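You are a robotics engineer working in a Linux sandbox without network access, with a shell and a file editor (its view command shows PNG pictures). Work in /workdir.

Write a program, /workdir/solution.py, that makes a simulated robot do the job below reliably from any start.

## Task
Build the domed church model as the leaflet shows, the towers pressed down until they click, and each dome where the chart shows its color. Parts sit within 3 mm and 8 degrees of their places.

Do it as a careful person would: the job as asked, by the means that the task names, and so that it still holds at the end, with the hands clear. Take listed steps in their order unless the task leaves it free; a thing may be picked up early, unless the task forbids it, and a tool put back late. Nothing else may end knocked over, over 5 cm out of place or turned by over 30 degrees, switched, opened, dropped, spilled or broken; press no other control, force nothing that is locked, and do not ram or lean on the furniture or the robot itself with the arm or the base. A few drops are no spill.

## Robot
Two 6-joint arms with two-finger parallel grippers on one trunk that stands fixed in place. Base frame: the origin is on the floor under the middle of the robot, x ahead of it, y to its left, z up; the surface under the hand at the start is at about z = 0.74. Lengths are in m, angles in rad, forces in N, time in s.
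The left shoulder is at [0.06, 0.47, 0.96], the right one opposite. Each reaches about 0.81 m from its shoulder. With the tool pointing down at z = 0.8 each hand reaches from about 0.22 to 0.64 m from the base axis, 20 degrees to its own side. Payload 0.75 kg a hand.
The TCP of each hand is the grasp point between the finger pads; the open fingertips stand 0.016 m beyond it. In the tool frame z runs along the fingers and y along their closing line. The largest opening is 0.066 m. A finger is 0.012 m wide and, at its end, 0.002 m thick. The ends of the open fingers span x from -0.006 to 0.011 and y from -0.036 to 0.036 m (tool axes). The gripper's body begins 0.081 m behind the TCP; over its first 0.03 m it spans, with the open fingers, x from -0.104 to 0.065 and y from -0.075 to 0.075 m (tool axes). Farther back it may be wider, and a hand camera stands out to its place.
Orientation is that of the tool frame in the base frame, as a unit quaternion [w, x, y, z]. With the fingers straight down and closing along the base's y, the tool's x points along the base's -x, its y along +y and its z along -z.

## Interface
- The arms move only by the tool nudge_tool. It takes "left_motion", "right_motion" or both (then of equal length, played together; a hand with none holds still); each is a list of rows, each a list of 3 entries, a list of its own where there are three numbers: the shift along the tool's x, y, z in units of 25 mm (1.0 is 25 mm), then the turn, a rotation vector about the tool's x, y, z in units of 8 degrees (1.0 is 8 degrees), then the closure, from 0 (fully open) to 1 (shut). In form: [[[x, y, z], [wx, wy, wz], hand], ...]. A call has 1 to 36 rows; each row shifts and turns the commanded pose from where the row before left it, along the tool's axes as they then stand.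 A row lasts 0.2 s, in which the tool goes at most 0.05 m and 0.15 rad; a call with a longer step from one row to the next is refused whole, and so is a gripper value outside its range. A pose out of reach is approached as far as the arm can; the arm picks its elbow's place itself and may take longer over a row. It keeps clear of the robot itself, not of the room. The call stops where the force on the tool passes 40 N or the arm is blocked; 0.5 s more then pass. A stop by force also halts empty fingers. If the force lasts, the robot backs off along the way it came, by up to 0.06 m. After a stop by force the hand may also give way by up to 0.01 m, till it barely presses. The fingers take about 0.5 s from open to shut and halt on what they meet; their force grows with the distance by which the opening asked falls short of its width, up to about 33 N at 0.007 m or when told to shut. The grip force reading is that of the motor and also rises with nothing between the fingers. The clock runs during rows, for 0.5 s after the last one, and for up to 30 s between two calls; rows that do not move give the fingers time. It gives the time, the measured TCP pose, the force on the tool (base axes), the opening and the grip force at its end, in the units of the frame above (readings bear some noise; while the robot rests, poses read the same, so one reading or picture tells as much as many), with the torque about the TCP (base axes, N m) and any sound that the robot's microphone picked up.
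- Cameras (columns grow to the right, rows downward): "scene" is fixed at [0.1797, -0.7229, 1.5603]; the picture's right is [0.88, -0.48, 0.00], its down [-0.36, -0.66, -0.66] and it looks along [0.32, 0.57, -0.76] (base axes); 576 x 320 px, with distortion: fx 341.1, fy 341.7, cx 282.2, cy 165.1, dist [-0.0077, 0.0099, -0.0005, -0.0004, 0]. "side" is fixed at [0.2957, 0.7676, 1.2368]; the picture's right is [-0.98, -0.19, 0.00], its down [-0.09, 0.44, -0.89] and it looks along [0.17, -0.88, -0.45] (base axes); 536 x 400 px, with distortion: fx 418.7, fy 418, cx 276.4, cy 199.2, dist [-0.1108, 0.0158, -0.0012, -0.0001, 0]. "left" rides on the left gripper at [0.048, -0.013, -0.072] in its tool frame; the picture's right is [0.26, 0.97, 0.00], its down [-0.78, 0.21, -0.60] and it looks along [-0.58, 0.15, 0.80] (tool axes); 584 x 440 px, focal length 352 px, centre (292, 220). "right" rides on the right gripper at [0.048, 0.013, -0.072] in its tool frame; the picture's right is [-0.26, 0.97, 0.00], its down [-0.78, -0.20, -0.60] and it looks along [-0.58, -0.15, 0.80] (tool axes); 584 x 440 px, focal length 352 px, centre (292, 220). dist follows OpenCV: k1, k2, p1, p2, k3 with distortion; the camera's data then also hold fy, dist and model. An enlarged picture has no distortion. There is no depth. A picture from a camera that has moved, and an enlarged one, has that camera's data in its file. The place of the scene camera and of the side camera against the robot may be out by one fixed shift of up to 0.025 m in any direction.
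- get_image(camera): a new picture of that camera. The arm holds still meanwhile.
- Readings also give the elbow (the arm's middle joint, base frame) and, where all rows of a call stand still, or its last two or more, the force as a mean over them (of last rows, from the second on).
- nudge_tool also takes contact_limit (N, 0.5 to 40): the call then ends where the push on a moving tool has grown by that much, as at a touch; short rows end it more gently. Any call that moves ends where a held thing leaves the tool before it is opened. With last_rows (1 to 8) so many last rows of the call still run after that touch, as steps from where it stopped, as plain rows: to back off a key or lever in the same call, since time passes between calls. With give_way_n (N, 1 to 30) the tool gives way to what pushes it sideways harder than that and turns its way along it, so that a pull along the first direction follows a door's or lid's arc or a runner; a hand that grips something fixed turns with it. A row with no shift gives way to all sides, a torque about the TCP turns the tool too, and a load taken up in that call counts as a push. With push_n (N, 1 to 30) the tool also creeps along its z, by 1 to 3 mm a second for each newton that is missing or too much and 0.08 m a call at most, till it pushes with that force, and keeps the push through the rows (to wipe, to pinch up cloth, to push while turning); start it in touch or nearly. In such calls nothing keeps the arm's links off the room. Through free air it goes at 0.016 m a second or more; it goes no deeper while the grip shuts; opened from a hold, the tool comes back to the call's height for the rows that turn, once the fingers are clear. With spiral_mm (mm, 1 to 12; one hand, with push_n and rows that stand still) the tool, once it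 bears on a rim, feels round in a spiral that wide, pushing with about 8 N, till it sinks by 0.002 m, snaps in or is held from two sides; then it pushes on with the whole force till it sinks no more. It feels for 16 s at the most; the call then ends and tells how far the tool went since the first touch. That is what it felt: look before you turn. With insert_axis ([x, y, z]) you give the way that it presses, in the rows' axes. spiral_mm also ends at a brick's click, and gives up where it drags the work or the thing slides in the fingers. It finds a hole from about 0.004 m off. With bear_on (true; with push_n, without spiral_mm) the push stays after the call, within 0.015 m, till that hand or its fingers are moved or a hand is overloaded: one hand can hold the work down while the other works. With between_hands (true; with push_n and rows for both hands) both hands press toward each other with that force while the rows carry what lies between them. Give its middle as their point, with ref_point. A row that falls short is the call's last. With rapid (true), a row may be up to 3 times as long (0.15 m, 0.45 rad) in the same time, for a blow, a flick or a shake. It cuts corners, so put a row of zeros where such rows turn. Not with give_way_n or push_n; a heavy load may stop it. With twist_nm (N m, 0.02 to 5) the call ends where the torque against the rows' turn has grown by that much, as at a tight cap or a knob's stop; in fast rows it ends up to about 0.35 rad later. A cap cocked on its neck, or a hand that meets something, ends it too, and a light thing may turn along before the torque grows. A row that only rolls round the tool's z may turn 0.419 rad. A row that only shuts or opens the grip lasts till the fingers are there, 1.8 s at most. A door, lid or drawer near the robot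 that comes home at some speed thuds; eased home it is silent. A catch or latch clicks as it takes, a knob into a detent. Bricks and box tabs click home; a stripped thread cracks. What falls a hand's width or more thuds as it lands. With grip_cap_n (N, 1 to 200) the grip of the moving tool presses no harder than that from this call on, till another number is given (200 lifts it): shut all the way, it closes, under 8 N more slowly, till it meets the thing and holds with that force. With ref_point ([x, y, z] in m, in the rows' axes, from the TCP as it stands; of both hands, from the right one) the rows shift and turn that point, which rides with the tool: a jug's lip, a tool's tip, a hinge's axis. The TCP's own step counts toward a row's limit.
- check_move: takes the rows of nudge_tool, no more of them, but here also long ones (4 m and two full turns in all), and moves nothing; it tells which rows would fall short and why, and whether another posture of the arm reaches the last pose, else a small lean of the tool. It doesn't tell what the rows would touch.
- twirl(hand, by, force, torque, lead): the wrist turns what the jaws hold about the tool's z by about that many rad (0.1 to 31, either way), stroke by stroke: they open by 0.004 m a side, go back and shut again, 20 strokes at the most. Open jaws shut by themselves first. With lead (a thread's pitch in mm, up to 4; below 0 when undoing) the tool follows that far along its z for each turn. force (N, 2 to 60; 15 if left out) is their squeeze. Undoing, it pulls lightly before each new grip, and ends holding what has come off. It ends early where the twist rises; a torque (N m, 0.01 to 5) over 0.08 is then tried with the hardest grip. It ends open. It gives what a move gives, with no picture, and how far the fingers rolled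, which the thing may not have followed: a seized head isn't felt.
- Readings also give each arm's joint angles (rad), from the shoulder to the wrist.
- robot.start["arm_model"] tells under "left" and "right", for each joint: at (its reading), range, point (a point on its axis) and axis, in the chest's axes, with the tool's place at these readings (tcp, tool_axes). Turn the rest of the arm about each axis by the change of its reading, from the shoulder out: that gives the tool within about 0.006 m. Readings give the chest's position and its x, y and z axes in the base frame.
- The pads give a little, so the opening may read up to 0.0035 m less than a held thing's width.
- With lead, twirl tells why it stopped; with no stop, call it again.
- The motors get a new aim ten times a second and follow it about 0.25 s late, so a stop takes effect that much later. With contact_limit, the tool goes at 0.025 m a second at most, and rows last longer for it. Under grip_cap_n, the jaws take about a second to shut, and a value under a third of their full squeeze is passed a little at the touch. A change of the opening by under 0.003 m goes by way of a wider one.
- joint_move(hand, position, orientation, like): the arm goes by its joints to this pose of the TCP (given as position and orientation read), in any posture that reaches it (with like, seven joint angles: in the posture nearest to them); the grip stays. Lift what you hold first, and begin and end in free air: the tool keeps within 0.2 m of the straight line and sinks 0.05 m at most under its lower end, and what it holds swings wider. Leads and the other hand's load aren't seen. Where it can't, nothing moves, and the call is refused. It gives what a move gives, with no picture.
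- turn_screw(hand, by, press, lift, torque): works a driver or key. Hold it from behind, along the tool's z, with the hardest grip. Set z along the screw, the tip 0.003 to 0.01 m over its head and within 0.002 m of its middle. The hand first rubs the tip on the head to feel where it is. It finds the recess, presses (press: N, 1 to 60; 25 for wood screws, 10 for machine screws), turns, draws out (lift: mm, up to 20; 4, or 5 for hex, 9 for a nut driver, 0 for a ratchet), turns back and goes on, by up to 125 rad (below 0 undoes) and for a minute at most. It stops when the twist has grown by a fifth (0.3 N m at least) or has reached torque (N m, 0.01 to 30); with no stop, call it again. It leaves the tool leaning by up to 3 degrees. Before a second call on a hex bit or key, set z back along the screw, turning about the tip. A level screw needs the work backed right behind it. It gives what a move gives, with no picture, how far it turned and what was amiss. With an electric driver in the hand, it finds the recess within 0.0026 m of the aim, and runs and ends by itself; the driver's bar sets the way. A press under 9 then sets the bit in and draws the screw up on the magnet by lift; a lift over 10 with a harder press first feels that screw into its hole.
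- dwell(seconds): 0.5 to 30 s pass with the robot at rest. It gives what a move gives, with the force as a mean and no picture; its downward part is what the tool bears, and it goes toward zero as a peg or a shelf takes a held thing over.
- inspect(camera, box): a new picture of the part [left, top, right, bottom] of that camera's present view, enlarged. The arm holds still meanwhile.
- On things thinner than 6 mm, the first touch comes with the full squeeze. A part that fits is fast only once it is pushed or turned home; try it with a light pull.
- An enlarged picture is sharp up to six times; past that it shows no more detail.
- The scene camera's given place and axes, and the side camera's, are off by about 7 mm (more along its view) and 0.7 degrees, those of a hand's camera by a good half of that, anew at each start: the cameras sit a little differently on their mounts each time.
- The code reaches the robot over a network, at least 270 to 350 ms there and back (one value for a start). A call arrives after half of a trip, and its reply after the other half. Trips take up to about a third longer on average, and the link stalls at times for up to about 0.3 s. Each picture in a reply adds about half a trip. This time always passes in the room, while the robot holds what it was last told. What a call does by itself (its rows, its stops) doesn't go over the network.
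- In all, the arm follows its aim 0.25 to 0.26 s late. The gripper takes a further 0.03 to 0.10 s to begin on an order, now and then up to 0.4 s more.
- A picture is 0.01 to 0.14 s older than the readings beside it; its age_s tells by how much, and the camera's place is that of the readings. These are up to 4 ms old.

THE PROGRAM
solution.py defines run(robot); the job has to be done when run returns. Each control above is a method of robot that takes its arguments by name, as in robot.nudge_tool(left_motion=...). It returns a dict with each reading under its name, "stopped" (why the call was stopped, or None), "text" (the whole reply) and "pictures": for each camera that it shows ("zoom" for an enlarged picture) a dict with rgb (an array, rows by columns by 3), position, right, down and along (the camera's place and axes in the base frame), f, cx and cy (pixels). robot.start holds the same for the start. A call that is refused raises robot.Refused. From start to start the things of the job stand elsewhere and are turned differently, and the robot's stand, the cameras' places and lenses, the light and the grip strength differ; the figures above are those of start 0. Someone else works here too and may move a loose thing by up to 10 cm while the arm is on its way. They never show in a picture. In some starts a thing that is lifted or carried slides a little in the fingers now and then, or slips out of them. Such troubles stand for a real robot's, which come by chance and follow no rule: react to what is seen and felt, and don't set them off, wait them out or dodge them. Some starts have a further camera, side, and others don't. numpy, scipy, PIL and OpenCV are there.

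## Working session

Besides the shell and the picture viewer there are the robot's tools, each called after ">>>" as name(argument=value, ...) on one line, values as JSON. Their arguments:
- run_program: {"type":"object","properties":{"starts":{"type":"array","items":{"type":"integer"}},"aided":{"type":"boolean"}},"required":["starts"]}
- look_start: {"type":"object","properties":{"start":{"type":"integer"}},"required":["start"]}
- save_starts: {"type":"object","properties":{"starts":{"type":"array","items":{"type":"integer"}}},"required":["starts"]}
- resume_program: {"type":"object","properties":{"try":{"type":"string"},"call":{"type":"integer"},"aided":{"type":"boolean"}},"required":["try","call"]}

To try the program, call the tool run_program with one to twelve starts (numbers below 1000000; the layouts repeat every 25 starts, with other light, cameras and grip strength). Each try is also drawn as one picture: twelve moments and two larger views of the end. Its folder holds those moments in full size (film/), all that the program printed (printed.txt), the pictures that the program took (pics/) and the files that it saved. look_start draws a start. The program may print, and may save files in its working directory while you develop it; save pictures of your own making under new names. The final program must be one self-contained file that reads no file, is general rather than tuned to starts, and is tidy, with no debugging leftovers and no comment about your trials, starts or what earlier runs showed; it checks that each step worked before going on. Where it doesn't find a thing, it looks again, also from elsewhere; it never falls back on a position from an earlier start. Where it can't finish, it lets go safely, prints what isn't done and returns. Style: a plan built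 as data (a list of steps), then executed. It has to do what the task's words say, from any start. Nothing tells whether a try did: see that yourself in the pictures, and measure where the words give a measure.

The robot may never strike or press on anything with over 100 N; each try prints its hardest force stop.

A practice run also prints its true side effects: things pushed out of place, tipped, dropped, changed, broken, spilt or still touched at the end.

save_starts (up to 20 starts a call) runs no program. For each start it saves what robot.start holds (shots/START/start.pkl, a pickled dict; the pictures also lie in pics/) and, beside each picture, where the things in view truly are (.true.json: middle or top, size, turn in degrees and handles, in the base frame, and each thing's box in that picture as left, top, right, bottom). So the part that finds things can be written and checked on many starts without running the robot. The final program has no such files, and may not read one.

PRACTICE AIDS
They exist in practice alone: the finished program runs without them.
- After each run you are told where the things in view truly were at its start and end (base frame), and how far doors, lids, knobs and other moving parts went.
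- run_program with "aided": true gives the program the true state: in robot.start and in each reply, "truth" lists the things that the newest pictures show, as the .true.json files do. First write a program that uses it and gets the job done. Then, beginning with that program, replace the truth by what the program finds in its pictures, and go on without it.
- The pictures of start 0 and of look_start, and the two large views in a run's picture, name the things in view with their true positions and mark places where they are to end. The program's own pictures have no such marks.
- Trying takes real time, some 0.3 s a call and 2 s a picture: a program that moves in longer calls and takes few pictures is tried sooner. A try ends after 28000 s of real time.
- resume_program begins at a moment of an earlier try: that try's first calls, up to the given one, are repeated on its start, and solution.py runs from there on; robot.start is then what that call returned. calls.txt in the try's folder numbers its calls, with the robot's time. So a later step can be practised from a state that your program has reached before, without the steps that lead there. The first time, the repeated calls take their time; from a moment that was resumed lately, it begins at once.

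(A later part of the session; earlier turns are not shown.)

```bash
cd /workdir; cat src/40_kinematics* src/50_arm*
```

```text
# ---------------------------------------------------------------------------
# The arms' geometry, and what the pictures tell about their hidden errors
# ---------------------------------------------------------------------------

HANDS = ("left", "right")
SIDE = {"left": 1, "right": -1}
SHOULDER = {hand: np.array([0.06, 0.47 * SIDE[hand], 0.96]) for hand in HANDS}
UPPER_ARM = np.array([0.05955, 0.0, 0.3])
FOREARM, WRIST_TO_TCP, ARM_LENGTH = 0.3, 0.1997, 0.598
JOINT_AXES = np.array([[0, 0, 1], [0, 1, 0], [0, 1, 0], [0, 0, 1], [0, 1, 0], [0, 0, 1]], float)
JOINT_LOW = np.array([-3.0, -1.7, 0.6, -2.9, 0.12, -2.95])
JOINT_HIGH = np.array([3.0, 1.185, 2.75, 2.9, 2.1, 2.95])
BENDING = [1, 2, 4]  # the joints that bend, not twist, the arm
FINGERS_DOWN = np.diag([-1.0, 1.0, -1.0])


def forward(hand, joints):
    """The tool's pose, and each joint's axis and a point on it."""
    rotation, point, axes, points = np.eye(3), SHOULDER[hand], [], []
    links = (None, UPPER_ARM, UP * FOREARM, None, None, UP * WRIST_TO_TCP)
    for axis, angle, link in zip(JOINT_AXES, joints, links):
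        axes.append(rotation @ axis)
        points.append(point)
        rotation = rotation @ rot(axis * angle)
        if link is not None:
            point = point + rotation @ link
    return pose(point, rotation), np.array(axes), np.array(points)


def shoulder_to_wrist(hand, tools):
    return tools[..., :3, 3] - tools[..., :3, 2] * WRIST_TO_TCP - SHOULDER[hand]


def within_length(hand, tool):
    """The pose, leaned just enough to bring the wrist within the arm's length."""
    wrist = shoulder_to_wrist(hand, tool)
    excess, axis = max(np.linalg.norm(wrist) - ARM_LENGTH, 0), np.cross(tool[:3, 2], unit(wrist))
    return nudged(tool, np.r_[0, 0, 0, axis * excess / (WRIST_TO_TCP * (axis @ axis + 0.01))])


def joints_for(hand, tools):
    """The joint angles (elbow up) for tool poses; beyond the arm's length the elbow is straight."""
    x, y, z = shoulder_to_wrist(hand, tools).T
    upper, crook = np.linalg.norm(UPPER_ARM), np.arctan2(UPPER_ARM[0], UPPER_ARM[2])
    cosine = np.clip((x * x + y * y + z * z - upper ** 2 - FOREARM ** 2) / (2 * upper * FOREARM), -1, 1)
    bend, waist = np.arccos(cosine), np.arctan2(y, x)
    rise = np.arctan2(np.hypot(x, y), z) - np.arctan2(FOREARM * np.sin(bend), upper + FOREARM * cosine)
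    axes = np.stack([arm_direction(waist, rise + bend + np.pi / 2),
                     arm_direction(waist + np.pi / 2, 0 * waist + np.pi / 2),
                     arm_direction(waist, rise + bend)], -2)
    rest = axes @ tools[..., :3, :3]
    return np.stack([waist, rise - crook, bend + crook, np.arctan2(rest[..., 1, 2], rest[..., 0, 2]),
                     np.arccos(np.clip(rest[..., 2, 2], -1, 1)),
                     np.arctan2(rest[..., 2, 1], -rest[..., 2, 0])], -1)


def arm_direction(waist, pitch):
    return np.stack([np.cos(waist) * np.sin(pitch), np.sin(waist) * np.sin(pitch), np.cos(pitch)], -1)


def leeway(joints, which=slice(6)):
    """How far the joints are from their limits (rad); negative out of reach."""
    return np.minimum(joints - JOINT_LOW, JOINT_HIGH - joints)[..., which].min(-1)


def read_joints(reply, hand):
    signs = np.array([-SIDE[hand], 1, 1, -SIDE[hand], 1, -SIDE[hand]])
    return np.delete(reply[hand + "_joint angles"], 2) * signs


def read_tool(reply, hand):
    w, x, y, z = reply[hand + "_orientation"]
    return pose(reply[hand + "_position"], Rotation.from_quat([x, y, z, w]).as_matrix())


def read_camera(picture):
    axes = np.array([picture["right"], picture["down"], picture["along"]]).T
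    return pose(picture["position"], Rotation.from_matrix(axes).as_matrix())


def lever(offset):
    """Takes a twist about one point to the same twist about a point `offset` away."""
    result = np.eye(6)
    result[:3, 3:] = np.cross(offset, np.eye(3))
    return result


def turned_axes(rotation):
    return np.kron(np.eye(2), rotation)


Sighting = namedtuple("Sighting", "hand joints fit stand")


class Calibration:
    """Each arm's joint offsets, camera mount and footing, fitted to sightings of things.

    The things stand upright on the table; their poses (stands) are fitted along.
    """

    def __init__(self, start):
        self.mount = {hand: inverse(read_tool(start, hand)) @ read_camera(start["pictures"][hand])
                      for hand in HANDS}
        self.jaws = {hand: np.eye(4) for hand in HANDS}
        self.mount_prior = {hand: (self.mount[hand], spread(5 * MM, 0.5 * DEG)) for hand in HANDS}
        self.offsets = {hand: np.zeros(6) for hand in HANDS}
        self.footing = {hand: pose(SHOULDER[hand]) for hand in HANDS}
        self.sightings, self.stands = [], []
        self.covariance = None

    def root(self, hand):
        return self.footing[hand] @ pose(-SHOULDER[hand])

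    def true_tool(self, hand, joints):
        return self.root(hand) @ forward(hand, joints + self.offsets[hand])[0] @ self.jaws[hand]

    def camera(self, hand, joints):
        return self.true_tool(hand, joints) @ self.mount[hand]

    def jacobian(self, hand, joints):
        """The tool's twist for each joint's turn."""
        tool, axes, points = forward(hand, joints + self.offsets[hand])
        return np.c_[np.cross(axes, tool[:3, 3] - points), axes].T

    def joints_for(self, hand, tools):
        """The joint readings at which the tool truly has these poses."""
        tools = inverse(self.root(hand)) @ tools @ inverse(self.jaws[hand])
        return joints_for(hand, tools) - self.offsets[hand]

    def within_reach(self, hand, tool, inward=0.0):
        """The pose, drawn towards the shoulder by at least `inward`, and as far as the arm needs."""
        direction = unit((SHOULDER[hand] - tool[:3, 3]) * (1, 1, 0))
        tools = np.tile(tool, (120, 1, 1))
        tools[:, :3, 3] += np.outer(inward + 0.002 * np.arange(120), direction)
        return tools[np.argmax(leeway(self.joints_for(hand, tools), BENDING) >= 0)]

    def add(self, stand, fits):
        """Takes in one thing's (view, fit) pairs."""
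        for view, fit in fits:
            spin = wrap(yaw_of(stand) - yaw_of(view.frame @ fit.frame))
            if len(self.stands):
                axis = fit.frame[:3, 2]
                fit = fit._replace(frame=fit.frame @ upright(np.zeros(3), spin),
                                   covariance=fit.covariance + np.outer(*[np.r_[0, 0, 0, axis]] * 2))
            self.sightings.append(Sighting(view.hand, view.joints, fit, len(self.stands)))
        self.stands.append(stand)

    def linearised(self, sighting):
        """A sighting's misfit, and how the unknowns change it."""
        hand, stand = sighting.hand, self.stands[sighting.stand]
        tool = self.true_tool(hand, sighting.joints)
        camera, spot = tool @ self.mount[hand], stand[:3, 3]
        _, axes, points = forward(hand, sighting.joints + self.offsets[hand])
        rows = np.zeros((6, 6 + len(self.stands), 6))
        first = 3 * HANDS.index(hand)
        rows[:, first] = -np.c_[np.cross(axes, spot - points), axes].T
        rows[:, first + 1] = -lever(spot - camera[:3, 3]) @ turned_axes(tool[:3, :3])
        rows[:, first + 2] = -lever(spot - SHOULDER[hand])
        rows[:, 6 + sighting.stand] = np.eye(6)
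        misfit = twist_between(inverse(camera) @ stand, sighting.fit.frame)
        return misfit, turned_axes(camera[:3, :3].T) @ rows.reshape(6, -1)

    def priors(self):
        """(covariance, pull) for each block of six unknowns."""
        for hand in HANDS:
            mount, covariance = self.mount_prior[hand]
            yield np.diag([0.025, 0.012, 0.012, 0.04, 0.04, 0.03]) ** 2, -self.offsets[hand]
            yield covariance, twist_between(self.mount[hand], mount)
            yield (spread(2 * MM, [0.004, 0.004, 0.0001]),
                   twist_between(self.footing[hand], pose(SHOULDER[hand])))
        for stand in self.stands:
            level = upright(np.r_[stand[:2, 3], TABLE_Z], yaw_of(stand))
            yield spread([1, 1, 0.2 * MM], [0.0005, 0.0005, 1]), twist_between(stand, level)

    def solve(self, rounds=3):
        for _ in range(rounds):
            blocks = [(np.linalg.inv(covariance), pull) for covariance, pull in self.priors()]
            total = block_diag(*[information for information, _ in blocks])
            pull = np.concatenate([information @ pull for information, pull in blocks])
            for sighting in self.sightings:
                misfit, rows = self.linearised(sighting)
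                weight = np.linalg.inv(sighting.fit.covariance + spread(0.3 * MM, 0.08 * DEG))
                weight /= np.sqrt(1 + misfit @ weight @ misfit / 12)
                total += rows.T @ weight @ rows
                pull += rows.T @ weight @ misfit
            self.covariance = np.linalg.inv(total)
            steps = (self.covariance @ pull).reshape(-1, 6)
            for hand, (offsets, mount, footing) in zip(HANDS, steps[:6].reshape(2, 3, 6)):
                self.offsets[hand] = self.offsets[hand] + offsets
                self.mount[hand] = nudged(self.mount[hand], mount)
                self.footing[hand] = nudged(self.footing[hand], footing)
            self.stands = [nudged(stand, step) for stand, step in zip(self.stands, steps[6:])]


# ---------------------------------------------------------------------------
# Moving an arm and looking through its camera
# ---------------------------------------------------------------------------

FULL_OPENING = 0.066
SLACK = np.array([2.0, 14.0, 7.0, 4.0, 5.0, 3.0]) * 0.001  # half of each joint's dead band (rad)
STIFFNESS = np.array([70.0, 480.0, 240.0, 90.0, 90.0, 90.0])  # N m / rad


class Trouble(Exception):
    """A step has not gone as planned."""


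def pointing(heading, lean):
    """The fingers down, then leaning towards the heading; the camera is on the near side."""
    return rot(UP * heading) @ rot([0, -lean, 0]) @ FINGERS_DOWN


def azimuth(hand, point):
    return np.arctan2(*(point - SHOULDER[hand])[1::-1])


def eased(joints, step):
    """Points along a chain of joint vectors, at most `step` apart, slow at both ends."""
    joints = np.array(joints)
    gaps = np.abs(np.diff(joints, axis=0)) * (1, 1, 0.7, 0.4, 0.5, 0.3)
    along = np.r_[0, np.cumsum(np.linalg.norm(gaps, axis=1))]
    count = int(1.5 * along[-1] / step) + 1
    share = np.arange(1, count + 1) / count
    return np.array([np.interp(along[-1] * share ** 2 * (3 - 2 * share), along, angles)
                     for angles in joints.T]).T


def table_colour(rgb, lens, frame, expected, widths):
    """The commonest colour near the expected one, where the table should be."""
    pixels = np.stack(np.meshgrid(*(np.arange(0, size, 4) for size in lens.size)), -1)
    rays = lens.rays(pixels) @ frame[:3, :3].T
    spots = frame[:3, 3] + rays * (TABLE_Z - frame[2, 3]) / np.minimum(rays[..., 2:], -1e-3)
    colours = rgb[::4, ::4][(np.abs(spots[..., :2] - (0.48, -0.05)) < (0.2, 0.6)).all(-1)] + 1.0
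    colours = colours[colours[:, 1] > 0.55 * expected[1]]
    tints, tint = np.log(colours[:, ::2] / colours[:, 1:2]), np.log(expected[::2] / expected[1])
    for width in widths:
        alike = np.abs(tints - tint).max(1) < width
        if alike.sum() < 300:
            return expected
        tint = np.median(tints[alike], 0)
    return np.median(colours[alike], 0)


def lens_of(picture):
    height, width = picture["rgb"].shape[:2]
    return Lens(picture["f"], picture["cx"] - 0.5, picture["cy"] - 0.5, width, height)


class Arm:
    """One arm. Poses are those of the jaws in the room, as far as the calibration knows."""

    def __init__(self, robot, hand, calibration):
        self.robot, self.hand, self.calibration = robot, hand, calibration
        self.reply, self.closure, self.heard = robot.start, 0.0, []
        picture = robot.start["pictures"][hand]
        self.white = table_colour(picture["rgb"], lens_of(picture), read_camera(picture),
                                  TABLE_RGB, (0.12, 0.07, 0.04, 0.03))
        self.take_aim_from_reading()

    def take_aim_from_reading(self):
        self.aim = read_tool(self.reply, self.hand)
        self.lead = np.array([0, 0.7, 0, 0, 0, 0]) * SLACK

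    def lost_aim(self, bend=np.inf):
        """Whether the robot has dropped the aim, as it does with one that it cannot reach."""
        return (far_apart(self.aim, read_tool(self.reply, self.hand), 0.048, 7 * DEG)
                or np.abs(joints_for(self.hand, self.aim) - self.joints())[BENDING].max() > bend)

    def joints(self):
        return joints_for(self.hand, read_tool(self.reply, self.hand))

    def tool(self):
        return self.calibration.true_tool(self.hand, self.joints())

    def opening(self):
        return self.reply[self.hand + "_width"]

    def joints_for(self, tool):
        joints = self.calibration.joints_for(self.hand, self.calibration.within_reach(self.hand, tool))
        if leeway(joints) < -0.06:
            raise Trouble("a pose is out of the arm's reach")
        return joints

    def rows_to(self, aim):
        """Rows that move the aim there, in the robot's own steps of 0.1 mm and 0.01 degrees."""
        twist = twist_between(self.aim, aim)
        count = int(max(np.linalg.norm(twist[:3]) / 0.047, np.linalg.norm(twist[3:]) / 0.145)) + 1
        for left in range(count, 0, -1):
            shift, turn = twist_between(self.aim, aim).reshape(2, 3) @ self.aim[:3, :3] / left
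            shift, turn = shift.round(4), (turn / DEG).round(2)
            yield [(shift / 0.025).tolist(), (turn / 8).tolist(), self.closure]
            self.aim = self.aim @ pose(shift, rot(turn * DEG))

    def play(self, rows, rest, **options):
        rows = rows + [[[0, 0, 0], [0, 0, 0], self.closure]] * rest
        for first in range(0, len(rows), 36):
            self.reply = self.robot.nudge_tool(**{self.hand + "_motion": rows[first:first + 36]}, **options)
            self.heard += re.findall("[a-z]+", str(self.reply.get("heard", "")))
            if self.reply["stopped"]:
                self.take_aim_from_reading()
                raise Trouble(self.reply["stopped"])

    def turn_joints(self, steps, rest=1):
        """Turns the joints by these steps, leading each by its dead band."""
        rows, aim = [], joints_for(self.hand, self.aim)
        for step in steps:
            lead = np.clip(self.lead + 4 * step, -SLACK, SLACK)
            aim = np.clip(aim + step + lead - self.lead,
                          np.minimum(aim, JOINT_LOW - 0.06), np.maximum(aim, JOINT_HIGH + 0.025))
            self.lead = lead
            rows += self.rows_to(forward(self.hand, aim)[0])
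        self.play(rows, rest)

    def follow(self, path, step=0.07):
        """Goes through a chain of joint vectors."""
        for attempt in range(3):
            if attempt or self.lost_aim(0.06):
                self.take_aim_from_reading()
            here = self.joints()
            self.turn_joints(np.diff([here, *eased([here, *path], step)], axis=0), rest=2)
            path = path[-1:]
            if not far_apart(forward(self.hand, path[0])[0], read_tool(self.reply, self.hand), 0.03, 6 * DEG):
                return
        raise Trouble("the arm does not get where it is sent")

    def slide(self, target, step=0.02):
        """Goes straight to the pose."""
        here = self.tool()
        twist = twist_between(here, target)
        count = int(np.linalg.norm(twist[:3]) / 0.01) + 1
        self.follow([self.joints_for(nudged(here, twist * (k + 1) / count)) for k in range(count)], step)

    def descend(self, point, goal, beyond):
        """Steers a point of the tool down to the goal, and `beyond` it unless the hand bears on something.

        The joints stick and slip, so it goes in small steps, each with a small correction.
        """
        axes, friction = rot(UP * azimuth(self.hand, goal)), 1.0
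        careful = 2.4 * np.linalg.norm((goal - SHOULDER[self.hand])[:2]) ** 2 / STIFFNESS[1]
        for _ in range(90):
            out, across, height = (carry(self.tool(), point) - goal) @ axes
            push = self.reply[self.hand + "_ft_force"][2]
            if height > 3 * MM:
                friction = np.clip(push, friction, 6)
            if height < -beyond or push > friction + 3.5:
                return
            if self.lost_aim():
                break
            step = np.array([0.3 * out, 0.7 * across * (abs(across) > 0.35 * MM), 2 * MM])
            if height < 3 * MM:
                step[2] = min(step[2], careful)
            if height < -MM:
                step[:2] = 0
            elif np.hypot(out, across) > 0.9 * MM + abs(height) / 4:
                step[2] /= 3
            self.play(list(self.rows_to(within_length(self.hand, shifted(self.aim, -axes @ step)))), 1)
        raise Trouble("the hand does not get down")

    def trail(self):
        """How far the aims lie from the readings, and the lead, with the joints at ease."""
        return joints_for(self.hand, self.aim) - self.joints() - 0.4 * self.lead, 0.6 * self.lead

    def press(self, force):
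        """Bears down on what the hand touches with so many newtons more."""
        self.turn_joints([-force * self.calibration.jacobian(self.hand, self.joints())[2] / STIFFNESS / 3] * 3, 2)

    def relax(self, trail):
        """Takes the load off again: the aims trail as they did in free air."""
        aim, (gap, self.lead) = joints_for(self.hand, self.aim), trail
        path = np.linspace(aim, self.joints() + gap, 4)[1:]
        self.play([row for joints in path for row in self.rows_to(forward(self.hand, joints)[0])], 1)

    def clicked(self):
        """Whether a part has been heard to snap home, and not to pop out again."""
        return [sound for sound in self.heard if sound in ("snap", "pop")][-1:] == ["snap"]

    def set_opening(self, opening, rest=4):
        self.closure = float(np.clip(1 - opening / FULL_OPENING, 0, 1))
        self.play([], rest)

    def view_of(self, picture):
        mount, lens = self.calibration.mount[self.hand], lens_of(picture)
        white = table_colour(picture["rgb"], lens, self.tool() @ mount, self.white, (0.03,))
        fingers = finger_solids(self.opening()), inverse(mount)
        view = View((picture["rgb"] / white).astype(np.float32), lens, self.tool() @ mount, [fingers])
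        view.hand, view.joints, view.bare = self.hand, self.joints(), bare_table(view)
        return view

    def look(self):
        return self.view_of(self.robot.get_image(camera=self.hand)["pictures"][self.hand])
```

```bash
cd /workdir; cat src/60_survey* src/65_scene*
```

```text
# ---------------------------------------------------------------------------
# Finding the base, and calibrating the arms on it
# ---------------------------------------------------------------------------

CELL = 0.004
MAP_XS, MAP_YS = np.arange(0.1, 1.0, CELL), np.arange(-0.85, 0.75, CELL)
ALONE = np.eye(4)


def map_points(z):
    x, y = np.meshgrid(MAP_XS, MAP_YS, indexing="ij")
    return np.stack([x, y, np.full_like(x, z)], -1)


def fit_in_room(view, group, frame, covariance, others=(), **options):
    """View.fit for a pose, its covariance and the other things given in the room's axes."""
    camera = inverse(view.frame)
    axes = turned_axes(camera[:3, :3])
    return view.fit(group, camera @ frame, axes @ covariance @ axes.T, view.in_axes(others), **options)


def find_jaws(views, covariance):
    """The fingers' pose in the camera's axes; they alone stay put from view to view."""
    steady = np.percentile([view.colour for view in views], 80, axis=0).astype(np.float32)
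    solids, frame = views[0].foreground[0]
    covariance = lever(frame[:3, 3]) @ covariance @ lever(frame[:3, 3]).T
    return View(steady, views[0].lens, views[0].frame).fit(
        [(solids, ALONE)], frame, covariance, levels=(8, 8, 4, 2, 1, 1))


def find_deck(view):
    """How well, and where, the base's green deck shows in the view, up to quarter turns."""
    colour, seen = view.sample(view.colour, map_points(TABLE_Z + DECK_TOP * MM)[25:190, 80:330])
    red, green, blue = np.moveaxis(colour, -1, 0)
    deck = (red < 0.74 * green) & (blue < 1.15 * green) & (blue > 0.75 * green)
    votes = np.float32(seen * (2 * deck - 1))
    offsets = np.stack(np.meshgrid(*[np.arange(-42, 43) * CELL] * 2, indexing="ij"), -1)
    best = 0, None
    for yaw in np.arange(0, 90, 5) * DEG:
        size = np.abs(offsets @ rot(UP * yaw)[:2, :2]).max(-1)
        inside, around = size < 0.094, (size > 0.1) & (size < 0.12)
        match = cv2.filter2D(votes, -1, (inside / inside.sum() - around / around.sum()) / 2,
                             borderType=cv2.BORDER_CONSTANT)
        i, j = np.unravel_index(match.argmax(), match.shape)
        if match[i, j] > best[0]:
            best = match[i, j], upright([MAP_XS[25 + i], MAP_YS[80 + j], TABLE_Z], yaw)
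    return best


def base_under(deck, yaw):
    return upright(deck[:3, 3], yaw) @ pose(np.r_[-DECK_MIDDLE * MM, 0])


def bare_table(view):
    """1 where the picture shows the empty table, also in shadow."""
    red, green, blue = np.moveaxis(cv2.GaussianBlur(view.colour, (0, 0), 1.0) + 0.01, -1, 0)
    bare = (np.abs(red / green - 1) < 0.06) & (np.abs(blue / green - 0.985) < 0.065) & (green > 0.5)
    return np.float32(cv2.morphologyEx(np.uint8(bare), cv2.MORPH_OPEN, np.ones((3, 3))))


def occupancy(views, heights):
    """The share of the views that see something other than the table through each cell."""
    shares = []
    for z in heights:
        points = map_points(TABLE_Z + z)
        samples = [view.sample(view.bare, points) for view in views]
        shares.append(sum((1 - bare) * seen for bare, seen in samples)
                      / (sum(seen * 1.0 for _, seen in samples) + 0.3))
    return np.float32(np.mean(shares, 0))


def over_base(base, points, margin):
    return (np.abs(carry(inverse(base), points)[..., :2]) < np.array([127.5, 116.5]) * MM + margin).all(-1)


def small_things(views, base, margin=0.012):
    """The spots on the table, this far from the base and in reach, that bear something of a part's size."""
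    filled = occupancy(views, (0.014, 0.022, 0.03))
    bulk = cv2.morphologyEx(filled, cv2.MORPH_OPEN, np.ones((15, 15)))
    bumps = cv2.GaussianBlur(filled - bulk, (0, 0), 2.2)
    points = map_points(TABLE_Z)
    peaks = ((bumps == cv2.dilate(bumps, np.ones((11, 11)))) & (bumps > 0.25)
             & (cv2.GaussianBlur(filled, (0, 0), 1) > 0.62)
             & ~over_base(base, points, margin) & (np.abs(points[..., :2] - (0.5, 0)) < (0.28, 0.7)).all(-1))
    return [spot for spot in points[peaks] if min(np.linalg.norm(spot - SHOULDER[hand]) for hand in HANDS) < 0.81]


def in_sight(view, spot, height):
    return view.sample(view.bare, spot + np.array([[[0, 0, 0], [0, 0, height]]]))[1].all()


def unlikeness(view, kind, frame, others=(), play=2):
    """How much of the kind's look the picture fails to show within `play` pixels of this pose.

    It is 0 for a perfect match, and about 1 where the picture shows only the other things.
    """
    part, others = view.in_axes([(kind.solids, frame)]), view.in_axes(others)
    factor = 2 if part[0][1][2, 3] > 0.2 else 4
    sketch = view.sketch(factor, part, others, 4 + play)
    if sketch is None:
        return 1.0
    lens, low, drawing = sketch
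    seen = view.level(factor)[1][low[1]:low[1] + lens.size[1], low[0]:low[0] + lens.size[0]]
    drawn, inner = features(drawing.colour, 1.2), np.s_[play:-play, play:-play]
    empty = features(draw(lens, others, view.frame[2, :3]).colour, 1.2) if others else CHANNELS.sum(1)
    near = cv2.dilate(np.uint8(drawing.owner == 0), np.ones((5, 5))) * (drawing.owner <= len(others))
    mask = near[inner][..., None] * np.float32([0.6, 1, 1])
    misfit = cv2.matchTemplate(cv2.GaussianBlur(seen, (0, 0), 0.9), drawn[inner], cv2.TM_SQDIFF, mask=mask)
    return (misfit.min() + 0.01) / ((((drawn - empty)[inner] * mask) ** 2).sum() + 0.01)


def table_limits(views, base):
    """The x of the table's near edge and, for each y of the map, the x at which an easel begins."""
    points, filled = map_points(TABLE_Z), occupancy(views, (0.002,)) > 0.55
    edge = MAP_XS[(filled[:, np.abs(MAP_YS) < 0.35].mean(1) > 0.5) & (MAP_XS < 0.3)].max(initial=0.22)
    filled = np.uint8(filled & ~over_base(base, points, 0.008))
    bulky = cv2.morphologyEx(filled, cv2.MORPH_OPEN, np.ones((16, 16))) > 0
    next_table = maximum_filter1d(filled[(MAP_XS > 0.33) & (MAP_XS < 0.6)].mean(0) > 0.85, 13)
    foot = np.where(bulky & ~next_table & (points[..., 0] > 0.6), points[..., 0], 1.0).min(0)
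    return edge, maximum_filter1d(minimum_filter1d(foot, 27), 21)


def find_base(views):
    """Fits of the base, as (view, fit) pairs, in the views that show its deck."""
    decks = sorted(((*find_deck(view), view) for view in views), key=lambda deck: -deck[0])
    decks = [(deck, view) for match, deck, view in decks if match > 0.55]
    turns = []
    for quarter in range(4):
        fits = []
        for deck, view in decks:
            yaw = yaw_of(decks[0][0]) + quarter * np.pi / 2
            guess = base_under(deck, yaw + wrap(yaw_of(deck) - yaw, np.pi / 2))
            fits.append((view, fit_in_room(view, [(BASE, ALONE)], guess, spread(15 * MM, 3 * DEG),
                                           levels=(4, 4, 2, 1))))
        turns.append(fits)
    best = max(turns, key=lambda fits: sum(fit.score for _, fit in fits))
    return [(view, fit) for view, fit in best if fit.score > 0.35]


def on_table(frame):
    return upright(np.r_[frame[:2, 3], TABLE_Z], yaw_of(frame))


def is_lying(frame):
    return tilt_of(frame) > 45 * DEG


def lying_at(kind, spot, heading, tilt=None):
    """The pose of a part on its side, with its bulk over the spot and its top towards the heading."""
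    rotation = rot(UP * heading) @ rot([0, tilt or (90 - kind.slants[0]) * DEG, 0])
    rise = kind.body.width / 2 - rotation[2, 2] * kind.body.height
    return pose(spot + (UP * rise - rotation[:, 2] * (1, 1, 0) * 0.45 * kind.height) * MM, rotation)


def fit_part(view, kind, frame, others=(), doubt=5 * MM):
    """Fits a part that stands or lies near this pose."""
    levels = (4, 2, 1) if (inverse(view.frame) @ frame)[2, 3] < 0.22 else (2, 2, 1)
    pivot, tilt = lever(-frame[:3, 2] * kind.body.height * MM), (5 if is_lying(frame) else 0.6) * DEG
    covariance = pivot @ spread([doubt, doubt, 1.3 * MM], [tilt, tilt, 10 * DEG]) @ pivot.T
    turns = (0, 15, -15) if kind.sided and not is_lying(frame) else (0,)
    return max((fit_in_room(view, [(kind.solids, ALONE)], frame @ upright(np.zeros(3), turn * DEG),
                            covariance, others, levels=levels) for turn in turns), key=lambda fit: fit.score)


def nearest_views(views, spot, count=5):
    views = [view for view in views if in_sight(view, spot, 0.06)]
    return sorted(views, key=lambda view: np.linalg.norm(view.frame[:3, 3] - spot))[:count]


def is_there(views, name, frame, others):
    """Whether the views show the part at this pose; so too if none of them could."""
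    looks = [unlikeness(view, KINDS[name], frame, others) for view in nearest_views(views, frame[:3, 3])]
    return np.median(looks or 0) < 0.75


def least_unlikeness(views, name, spot, fallen):
    """How badly the part explains the thing at the spot; if it may have fallen, in its likeliest pose."""
    kind, views = KINDS[name], nearest_views(views, spot)

    def rated(frame, views):
        return np.median([unlikeness(view, kind, frame, play=4 if fallen else 2) for view in views] or 1)

    lying = [lying_at(kind, spot, heading * DEG) for heading in range(0, 360, 20) if fallen]
    lying.sort(key=lambda frame: rated(frame, views[:2]))
    return min(rated(frame, views) for frame in [pose(spot)] + lying[:3])


def find_parts(views, spots, names, fallen=False, clutter=()):
    """Gives each of the named parts the spot that looks most like it; also the spots left over."""
    looks = {name: [least_unlikeness(views, name, spot, fallen) for spot in spots] for name in set(names)}
    costs = np.full((len(names), len(spots) + len(names)), 0.5)
    for column, spot in enumerate(spots):
        known = any(np.linalg.norm(spot - other) < 0.02 for other in clutter)
        costs[:, column] = [looks[name][column] * (1 + known) for name in names]
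    columns = linear_sum_assignment(np.log(costs))[1]
    return ([(name, spots[column]) for name, column in zip(names, columns) if column < len(spots)],
            [spot for column, spot in enumerate(spots) if column not in columns])


def measure_part(views, name, frame):
    """The pose of a part on the table that is near this one, and its (view, fit) pairs."""
    kind = KINDS[name]
    fits = [(view, fit_part(view, kind, frame)) for view in nearest_views(views, frame[:3, 3])]
    fits = [(view, fit) for view, fit in fits if fit.score > 0.25]
    if not fits:
        return frame, []
    frames, weights = np.array([view.frame @ fit.frame for view, fit in fits]), [fit.score ** 2 for _, fit in fits]
    if is_lying(frame):
        middle = np.median([carry(frame, UP * 0.45 * kind.height * MM) for frame in frames], 0)
        heading = np.arctan2(*(weights @ frames[:, :3, 2])[1::-1])
        return lying_at(kind, np.r_[middle[:2], TABLE_Z], heading, tilt_of(frame)), fits
    yaw = np.angle(weights @ np.exp(8j * np.array([yaw_of(frame) for frame in frames]))) / 8
    return on_table(upright(np.median(frames[:, :3, 3], 0), yaw)), fits


def likeliest_pose(views, name, spot):
    """The pose, standing or lying, in which the edges of the part at this spot fit the views best."""
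    kind, near = KINDS[name], nearest_views(views, spot)
    guesses = [pose(spot)] + [lying_at(kind, spot, heading * DEG, (90 - slant) * DEG)
                              for slant in kind.slants for heading in range(0, 360, 30)]
    return max((measure_part(near, name, guess)[0] for guess in guesses),
               key=lambda frame: sum(fit_part(view, kind, frame, doubt=1.5 * MM).score for view in near))


# ---------------------------------------------------------------------------
# The plan, and what stands where
# ---------------------------------------------------------------------------

Step = namedtuple("Step", "kind site peg")  # the site in the base's axes, and its peg's height (mm)


def on_deck(kind, column, row, *below):
    """Columns run from left to right and rows from the steps to the back, as on the chart."""
    x, y = DECK_MIDDLE + PEG_PITCH * np.array([column, row])
    return Step(kind, (x, y, DECK_TOP + sum(KINDS[name].seat for name in below)), 9 if below else 12)


# The leaflet's stages; the order within a stage is free.
PLAN = [
    [on_deck("short tower", column, row) for column, row in ((-1, -1), (1, -1), (-1, 1), (1, 1))],
    [on_deck("tall tower", column, row) for column, row in ((0, -1), (-1, 0), (1, 0), (0, 1))],
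    [on_deck("central tower", 0, 0)],
    [on_deck("purple dome", -1, -1, "short tower"), on_deck("pink dome", 1, -1, "short tower"),
     on_deck("yellow dome", -1, 1, "short tower"), on_deck("teal dome", 1, 1, "short tower")],
    [on_deck("orange dome", 0, -1, "tall tower"), on_deck("green dome", -1, 0, "tall tower"),
     on_deck("blue dome", 1, 0, "tall tower"), on_deck("red dome", 0, 1, "tall tower")],
    [on_deck("tent spire", 0, 0, "central tower")],
    [Step("tree", (*TREE_SPOT, PLAZA_TOP), 12), on_deck("gold dome", 0, 0, "central tower", "tent spire")],
]
STEPS = [step for stage in PLAN for step in stage]

Part = namedtuple("Part", "kind frame")


def site_in_base(step):
    return upright(np.array(step.site) * MM, np.pi / 8)


class Scene(namedtuple("Scene", "base built loose clutter table_edge easel_foot")):
    """The base's pose, the steps done, the loose parts, and what else is on the table."""

    def site(self, step):
        return self.base @ site_in_base(step)

    def model(self):
        return [(BASE, ALONE)] + [(KINDS[step.kind].plain, site_in_base(step)) for step in self.built]

    def things(self):
        return ([(solids, self.base @ place) for solids, place in self.model()]
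                + [(KINDS[part.kind].solids, part.frame) for part in self.loose])

    def without(self, part):
        return self._replace(loose=tuple(other for other in self.loose if other is not part))

    def with_part(self, part):
        x, y = part.frame[:2, 3]
        foot = np.maximum(self.easel_foot, (np.abs(MAP_YS - y) < 0.025) * (x + 0.025))
        return self._replace(loose=self.loose + (part,), easel_foot=foot)

    def with_steps(self, steps):
        return self._replace(built=self.built + tuple(steps))

    def without_step(self, step):
        return self._replace(built=tuple(other for other in self.built if other != step))

    def missing(self):
        """The parts that are neither built in nor known to be loose."""
        wanted = Counter(step.kind for step in STEPS if step not in self.built)
        return list((wanted - Counter(part.kind for part in self.loose)).elements())

    def columns(self):
        """Upright cylinders (x, y, top, radius) that hold everything but the base and the easels."""
        columns = [(x, y, TABLE_Z + 0.055, 0.028) for x, y, _ in self.clutter]
        columns += [(*self.site(step)[:3, 3] + UP * step.peg * MM, 0.008)
                    for step in STEPS if step.peg == 12 and step not in self.built]
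        for name, frame in list(self.loose) + [(step.kind, self.site(step)) for step in self.built]:
            kind, tilt = KINDS[name], tilt_of(frame)
            levels = list(kind.outline)
            if tilt > 10 * DEG:
                levels += [(levels[0][0] * share, kind.radius) for share in (0, 0.25, 0.5, 0.75)]
            columns += [(*carry(frame, UP * z * MM) + UP * radius * MM * np.sin(tilt), radius * MM)
                        for z, radius in levels]
        return np.array(columns)

    def distance(self, points):
        """How far points are from the table, all that is on it, and the robot's stand (m)."""
        x, y, z = np.moveaxis(np.float32(points), -1, 0)
        foot = self.easel_foot[np.clip((y - MAP_YS[0]) / CELL, 0, len(MAP_YS) - 1).astype(int)]
        nearest = np.minimum(z - TABLE_Z, np.maximum(0.9 * (foot - x) + 0.38 * (z - TABLE_Z), z - 1.02))
        own_stand = np.hypot(np.maximum(x - 0.1, 0), np.maximum(z - 0.75, 0)) - 0.105
        own_shoulders = np.maximum(np.hypot(x - SHOULDER["left"][0], np.abs(y) - SHOULDER["left"][1]) - 0.09, z - 1.02)
        nearest, within = np.min([nearest, own_stand, own_shoulders], 0), carry(inverse(self.base), points)
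        for middle, half, top in ((0, (127.5, 116.5), PLAZA_TOP), (DECK_MIDDLE, 97, DECK_TOP),
                                  ((DECK_MIDDLE[0], -100), (26, 12), 31)):
            beside = (np.abs(within[..., :2] / MM - middle) - half).max(-1) * MM
            nearest = np.minimum(nearest, np.maximum(beside, within[..., 2] - top * MM))
        for cx, cy, top, radius in self.columns():
            low = (z < top + 0.03) & (np.abs(x - cx) < 0.055)
            beside = np.hypot(x[low] - cx, y[low] - cy) - radius
            nearest[low] = np.minimum(nearest[low], np.maximum(beside, z[low] - top))
        return nearest


def base_in(views, scene):
    """The base's pose: near where it was if the views bear that out, else wherever its deck shows."""
    near = nearest_views(views, scene.base[:3, 3], 6)
    fits = [(view, fit_in_room(view, scene.model(), scene.base, spread(6 * MM, 2 * DEG))) for view in near]
    if np.median([fit.score for _, fit in fits]) < 0.35:
        fits = find_base(views)
    if not fits:
        raise Trouble("the base is not in sight")
    twists = [twist_between(scene.base, view.frame @ fit.frame) for view, fit in fits]
    return on_table(nudged(scene.base, np.median(twists, 0)))


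def revised(scene, views, first):
    """The scene as the views show it now, and the built steps that they do not bear out.

    What is not in its place is looked for on the table; a step is undone if its part turns up there.
    """
    if not first:
        scene = scene._replace(base=base_in(views, scene))
    for part in scene.loose:
        if not is_there(views, *part, scene.without(part).things()):
            scene = scene.without(part)
    unseen = [step for step in scene.built
              if not is_there(views, step.kind, scene.site(step), scene.without_step(step).things())]
    for view in views:
        view.hide([] if first else scene.things())
    spots = [spot for spot in small_things(views, scene.base, 0.012 if first else 0.004)
             if all(np.linalg.norm(spot - part.frame[:3, 3]) > 0.025 for part in scene.loose)]
    names = scene.missing() + [step.kind for step in unseen]
    found, others = find_parts(views, spots, names, not first, scene.clutter)
    for name, spot in found:
        if name not in scene.missing():
            scene = scene.without_step(next(step for step in unseen if step.kind == name and step in scene.built))
        frame = measure_part(views, name, pose(spot))[0] if first else likeliest_pose(views, name, spot)
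        scene = scene.with_part(Part(name, frame))
    return scene._replace(clutter=[spot for spot in others if spot[0] > 0.3]), unseen
```

```bash
cd /workdir; cat src/70_moves*
```

```text
# ---------------------------------------------------------------------------
# Choosing grips and ways
# ---------------------------------------------------------------------------

LEANS = np.r_[-45, -40, -35, -20:61:5, 80, 95] * DEG  # the steepest ones serve for parts that have fallen over
ROLLS = np.array([0, -12, 12]) * DEG  # round parts may be held with one finger higher than the other
FINGER_ROOM = 0.014  # how much wider than a part the fingers open
DETOUR = 1.0  # what it costs to set a part down and take it anew
HOPELESS = 50.0

# take, put: the tool's pose in the part's axes; the goal is a step, or a pose on the table
Hold = namedtuple("Hold", "hand grip take put cost")
Move = namedtuple("Move", "part hold goal")
Options = namedtuple("Options", "grips tools costs")


def lattice(xs, ys, zs):
    return list(itertools.product(*(np.linspace(low, high, int((high - low) / 19) + 2)
                                    for low, high in (xs, ys, zs))))


def hand_spheres(hand, opening):
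    """Spheres (x, y, z, radius) in the tool's axes that outline the hand."""
    body = (lattice((-20, 18), (-75, 75), (-95, -77)) + lattice((-38, 25), (-33, 33), (-125, -107))
            + lattice((-120, -66), (-22, 22), (-113, -95))
            + lattice((41, 65), np.array([-12, 12]) - 15 * SIDE[hand], (-94, -70)))
    edges = [solid.corners[:4] * (1 - share) + solid.corners[4:] * share
             for solid in finger_solids(opening) for share in (0, 0.1, 0.2, 0.35, 0.5, 0.65, 0.8, 1, 1.1)]
    fingers = np.vstack([np.vstack([corners, corners[1::2].mean(0)]) for corners in edges])
    wrist = [(0, 0, z, 42) for z in (-160, -190, -220)]
    return np.vstack([np.c_[body, np.full(len(body), 4)], np.c_[fingers, np.zeros(len(fingers))], wrist]) * MM


def part_spheres(kind, held):
    """Spheres in the tool's axes that outline a part held at this pose."""
    points = [np.vstack([ring(kind.radius * 0.8, z), UP * z]) for z in np.linspace(0, kind.height * 0.7, 3)]
    return np.c_[carry(held, np.vstack(points) * MM), np.full(27, 0.002)]


def clearance(scene, tools, joints, spheres):
    """For each tool pose, the least distance of the hand and the forearm from the scene."""
    points = spheres[:, :3] @ tools[:, :3, :3].swapaxes(1, 2) + tools[:, None, :3, 3]
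    back = -arm_direction(joints[:, 0], joints[:, 1] + joints[:, 2])
    wrist = tools[:, :3, 3] - tools[:, :3, 2] * WRIST_TO_TCP
    forearm = wrist[:, None] + back[:, None] * np.arange(0.03, 0.25, 0.03)[:, None]
    radii = np.r_[spheres[:, 3], np.full(forearm.shape[1], 0.036)]
    return (scene.distance(np.concatenate([points, forearm], 1)) - radii).min(1)


def grip_opening(grip):
    return grip.width * MM + FINGER_ROOM


def tool_on(grip, heading, lean, roll):
    """The tool's pose in the part's axes."""
    rotation = rot(UP * heading) @ rot([roll, 0, 0]) @ pointing(0, lean)
    return pose((UP * grip.height - rotation @ (3, 0, grip.depth)) * MM, rotation)


@functools.cache
def postures(grip, sided):
    """The tool's poses for this grip: for each roll and lean, from all sides."""
    slim = grip.width < 15
    headings, rolls = np.arange(0, 360, 45 if sided and not slim else 15) * DEG, [0] if sided or slim else ROLLS
    return np.array([[tool_on(grip, heading, lean, roll) for heading in headings] for roll in rolls for lean in LEANS])


def join(taking, putting):
    """The best hold that serves both for taking a part and for putting it down."""
    total = taking.costs + putting.costs
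    best = np.unravel_index(total.argmin(), total.shape)
    return Hold(HANDS[best[0]], taking.grips[best[1]], taking.tools[best], putting.tools[best], total[best])


def least_cost(taking, putting):
    """What it costs at the least to change the hold on the way."""
    return taking.costs.min() + DETOUR + putting.costs.min()


def free_spots(scene, count=10):
    """Open places on the table, well apart from each other; first those that both hands reach."""
    spots = np.array([(x, y, TABLE_Z) for x in np.arange(max(scene.table_edge + 0.035, 0.3), 0.56, 0.01)
                      for y in np.arange(-0.4, 0.401, 0.01)])
    level = scene.columns()
    room = (np.linalg.norm(spots[:, None, :2] - level[:, :2], axis=2) - level[:, 3]).min(1)
    far = np.max([np.linalg.norm(spots - SHOULDER[hand], axis=1) for hand in HANDS], 0)
    merit = np.minimum(room, 0.06) - 0.2 * np.maximum(far - 0.6, 0)
    merit[(room < 0.032) | over_base(scene.base, spots, 0.032)] = -np.inf
    merit[over_base(scene.base, spots, 0.05)] -= 0.01
    while count and merit.max() > -np.inf:
        spot = spots[merit.argmax()]
        merit[np.linalg.norm(spots - spot, axis=1) < 0.04] = -np.inf
        count -= 1
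        yield spot


class Planner:
    def __init__(self, calibration):
        self.calibration = calibration
        self.failures = []  # (hand, tool pose) of grips that have not worked

    def effort(self, scene, hand, grip, tools, fitting):
        """What it costs to have the open hand at each of these poses; fitting a part asks more."""
        above = tools + np.outer(np.r_[UP * (0.03 if fitting else 0.012), 0], [0, 0, 0, 1])
        lean, roll = np.arccos(np.clip(-tools[:, 2, 2], -1, 1)), np.abs(tools[:, 2, 1])
        joints = self.calibration.joints_for(hand, tools)
        room = np.minimum(leeway(joints), leeway(self.calibration.joints_for(hand, above)))
        askew = wrap(np.arctan2(-tools[:, 0, 1], tools[:, 1, 1]) - joints[:, 0])
        cost = ((lean / ((32 if fitting else 60) * DEG)) ** 2 + 3 * roll + 0.15 * askew ** 2
                + 0.4 * np.exp(-np.abs(room) / 0.1) + 1.5 * np.exp(-np.abs(room) / 0.015)
                + 0.15 * (tools[:, 2, 0] < -0.01)
                + (0.8 if fitting else 0.3) * np.exp((JOINT_LOW[2] - joints[:, 2]) / 0.15))
        for other, tool in self.failures:
            off = np.abs(tools - tool)
            cost += (other == hand) * (off.max((1, 2)) < 0.1) * (off[:, :3, 3].max(1) < 0.015)
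        good = (room > 0) & (lean < 64 * DEG) & (roll < 0.3)
        gap = clearance(scene, tools[good], joints[good], hand_spheres(hand, grip_opening(grip)))
        cost[~good] = np.inf
        cost[good] += np.where(gap > 0.002, 4 * np.exp(-gap / 0.004), np.inf)
        return cost

    def options(self, scene, name, frame, fitting=False):
        """For each hand and posture, the best side from which to hold a part at this pose, and its cost."""
        kind, grips, best, least = KINDS[name], [], [], []
        for grip, extra in ((kind.body, 0), (kind.tip, np.inf if fitting else 1.0)):
            if grip:
                tools = postures(grip, kind.sided)
                costs = np.array([self.effort(scene, hand, grip, (frame @ tools).reshape(-1, 4, 4), fitting)
                                  for hand in HANDS]).reshape(2, *tools.shape[:2])
                grips += [grip] * len(tools)
                best.append(tools[np.arange(len(tools)), costs.argmin(2)])
                least.append(costs.min(2) + extra)
        return Options(grips, np.hstack(best), np.hstack(least))

    def taking(self, scene, part):
        return self.options(scene.without(part), *part)

    def by_way_of(self, scene, part, frames, onward):
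        """The best move of the part to one of these poses on the table, and its cost with what follows."""
        taking, best = self.taking(scene, part), (np.inf, None)
        for frame in frames:
            there = self.options(scene.without(part), part.kind, frame)
            hold = join(taking, there)
            if hold.cost + DETOUR < best[0]:
                total = hold.cost + DETOUR + onward(frame, there)
                best = min(best, (total, Move(part, hold, frame)), key=lambda way: way[0])
        return best

    def by_way_of_table(self, scene, part, onward):
        """The same, for standing the part on a free spot."""
        frames = [upright(spot, np.pi / 8) for spot in free_spots(scene.without(part))]
        return self.by_way_of(scene, part, frames, onward)

    def out_of_the_way(self, scene, part, later):
        """The move that stands the part where it is easily taken in the later scene."""
        return self.by_way_of_table(
            scene, part, lambda frame, _: self.options(later, part.kind, frame).costs.min())[1]

    def turned_round(self, scene, part):
        """The move that lays a fallen part down again, so that it can then be stood up."""
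        spots = list(free_spots(scene.without(part), 3))
        standing = [self.options(scene.without(part), part.kind, upright(spot, np.pi / 8)) for spot in spots]
        frames = [lying_at(KINDS[part.kind], spot, heading * DEG, tilt_of(part.frame))
                  for spot in spots for heading in (135, 180, 225)]
        return self.by_way_of(scene, part, frames, lambda _, there: min(join(there, up).cost for up in standing))[1]

    def rescue(self, scene, todo):
        """The move, if any is needed, that fetches a part before these steps shut it in behind the model."""
        alone = scene._replace(loose=())
        for part in scene.loose:
            if over_base(scene.base, part.frame[:3, 3], 0.14) and not over_base(scene.base, part.frame[:3, 3], 0):
                later = self.options(alone.with_steps(todo), *part).costs.min()
                if later > 3 and later > self.options(alone, *part).costs.min() + DETOUR:
                    if self.taking(scene, part).costs.min() + DETOUR >= later:
                        move = self.make_room(scene, part, later - DETOUR)
                    else:
                        move = self.out_of_the_way(scene, part, scene.without(part).with_steps(todo))
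                    if move:
                        return move
        return None

    def make_room(self, scene, part, cost=np.inf):
        """The move, if there is one, that takes away a neighbour which makes taking the part cost so much."""
        near = [other for other in scene.without(part).loose
                if np.linalg.norm(other.frame[:3, 3] - part.frame[:3, 3]) < 0.17]
        for count in (1, 2):
            for group in itertools.combinations(near, count):
                if self.taking(functools.reduce(Scene.without, group, scene), part).costs.min() < cost:
                    for other in group:
                        if move := self.out_of_the_way(scene, other, scene.without(other)):
                            return move
        return None

    def next_step(self, scene, todo):
        """The step that the others would hinder most, a part for it, and the options at both ends."""
        putting = {step: self.options(scene, step.kind, scene.site(step), True) for step in todo}

        def urgency(step):
            crowded = scene.with_steps(other for other in todo if other is not step)
            last = self.options(crowded, step.kind, scene.site(step), True).costs.min()
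            return min(last, HOPELESS) - 0.9 * min(putting[step].costs.min(), HOPELESS)

        step = max(todo, key=urgency)
        alike = [other for other in todo if other.kind == step.kind]
        parts = [part for part in scene.loose if part.kind == step.kind]
        if len(parts) < len(alike):
            raise Trouble(f"a {step.kind} is not in sight")
        taking = [self.taking(scene, part) for part in parts]
        costs = [[min(join(take, putting[other]).cost, least_cost(take, putting[other]), HOPELESS)
                  for take in taking] for other in alike]
        chosen = linear_sum_assignment(costs)[1][alike.index(step)]
        return step, parts[chosen], taking[chosen], putting[step]

    def next_move(self, scene, todo):
        """A part, a hold, and the step or the pose on the table that the part is to go to."""
        if move := self.rescue(scene, todo):
            return move
        step, part, taking, putting = self.next_step(scene, todo)
        hold = join(taking, putting)
        if hold.cost > least_cost(taking, putting):
            cost, move = self.by_way_of_table(scene, part, lambda _, there: join(there, putting).cost)
            if cost < hold.cost:
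                return move
        if hold.cost < np.inf:
            return Move(part, hold, step)
        if taking.costs.min() == np.inf:
            move = self.make_room(scene, part)
        elif is_lying(part.frame):
            move = self.turned_round(scene, part)
        if not move:
            raise Trouble(f"no grip gets the {step.kind} to its place")
        return move

    def way_aside(self, scene, hand, load, grip):
        """The pose on the table at which the part in the hand is best set down."""
        kind, spots = KINDS[load.kind], list(free_spots(scene))
        for place in (upright, functools.partial(lying_at, kind)):
            frames = np.array([place(spot, yaw * DEG) for spot in spots for yaw in range(0, 360, 15)])
            costs = self.effort(scene, hand, grip, frames.reshape(-1, 4, 4) @ inverse(load.frame), False)
            if costs.min(initial=np.inf) < np.inf:
                return frames[costs.argmin()]
        raise Trouble(f"there is no room to set the {load.kind} down")

    def gaps(self, scene, hand, joints, spheres):
        tools = np.array([self.calibration.true_tool(hand, angles) for angles in joints])
        return clearance(scene, tools, joints, spheres)

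    def vantage(self, scene, hand, tool, height, spheres):
        """A pose this far over the given one; a leaning hand draws back, so that its camera sees the spot."""
        back = tool[:3, 2] * (1, 1, 0) * height / tool[2, 2] * (tool[2, 0] < 0)
        for share in (1, 0.5, 0):
            line = [self.calibration.within_reach(hand, shifted(tool, offset))
                    for offset in np.linspace(UP * 0.026, UP * height + share * back, 6)]
            joints = self.calibration.joints_for(hand, np.array(line))
            if leeway(joints).min() >= 0 and self.gaps(scene, hand, joints, spheres).min() > 0.008:
                break
        return line[-1]

    def ascent(self, hand, tool, height, inward):
        """Joint vectors that lift the tool to this height and then draw it in."""
        rise = max(height - tool[2, 3], 0)
        lifted = [shifted(tool, UP * z) for z in np.linspace(0, rise, int(rise / 0.015) + 2)]
        tools = [self.calibration.within_reach(hand, frame) for frame in lifted]
        tools += [self.calibration.within_reach(hand, lifted[-1], pull) for pull in np.arange(inward, 0, -0.03)[::-1]]
        return self.calibration.joints_for(hand, np.array(tools))

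    def route(self, scene, hand, start, goal, spheres):
        """The lowest clear way between two tool poses: up, across and down, as joint vectors."""
        best = -np.inf, None
        lowest = min(start[2, 3], goal[2, 3])
        for height, inward in itertools.product(np.arange(lowest, max(lowest, 1.13) + 0.01, 0.025), (0, 0.06, 0.12)):
            up, down = (self.ascent(hand, tool, height, inward) for tool in (start, goal))
            if leeway(np.vstack([up, down])).min() < -0.05:
                continue
            across = np.linspace(up[-1], down[-1], int(np.abs(up[-1] - down[-1]).max() / 0.04) + 2)
            over, *ends = (self.gaps(scene, hand, leg, spheres) for leg in (across, up, down))
            margin = min(over.min() - 0.024, *(gap.min() - min(gap[0] - 0.003, 0.015) for gap in ends))
            if margin > best[0]:
                best = margin, (up[1:], across[-1:], down[-2::-1])
            if margin >= 0:
                break
        if best[0] < -0.012:
            raise Trouble("there is no clear way for the hand")
        return best[1]
```

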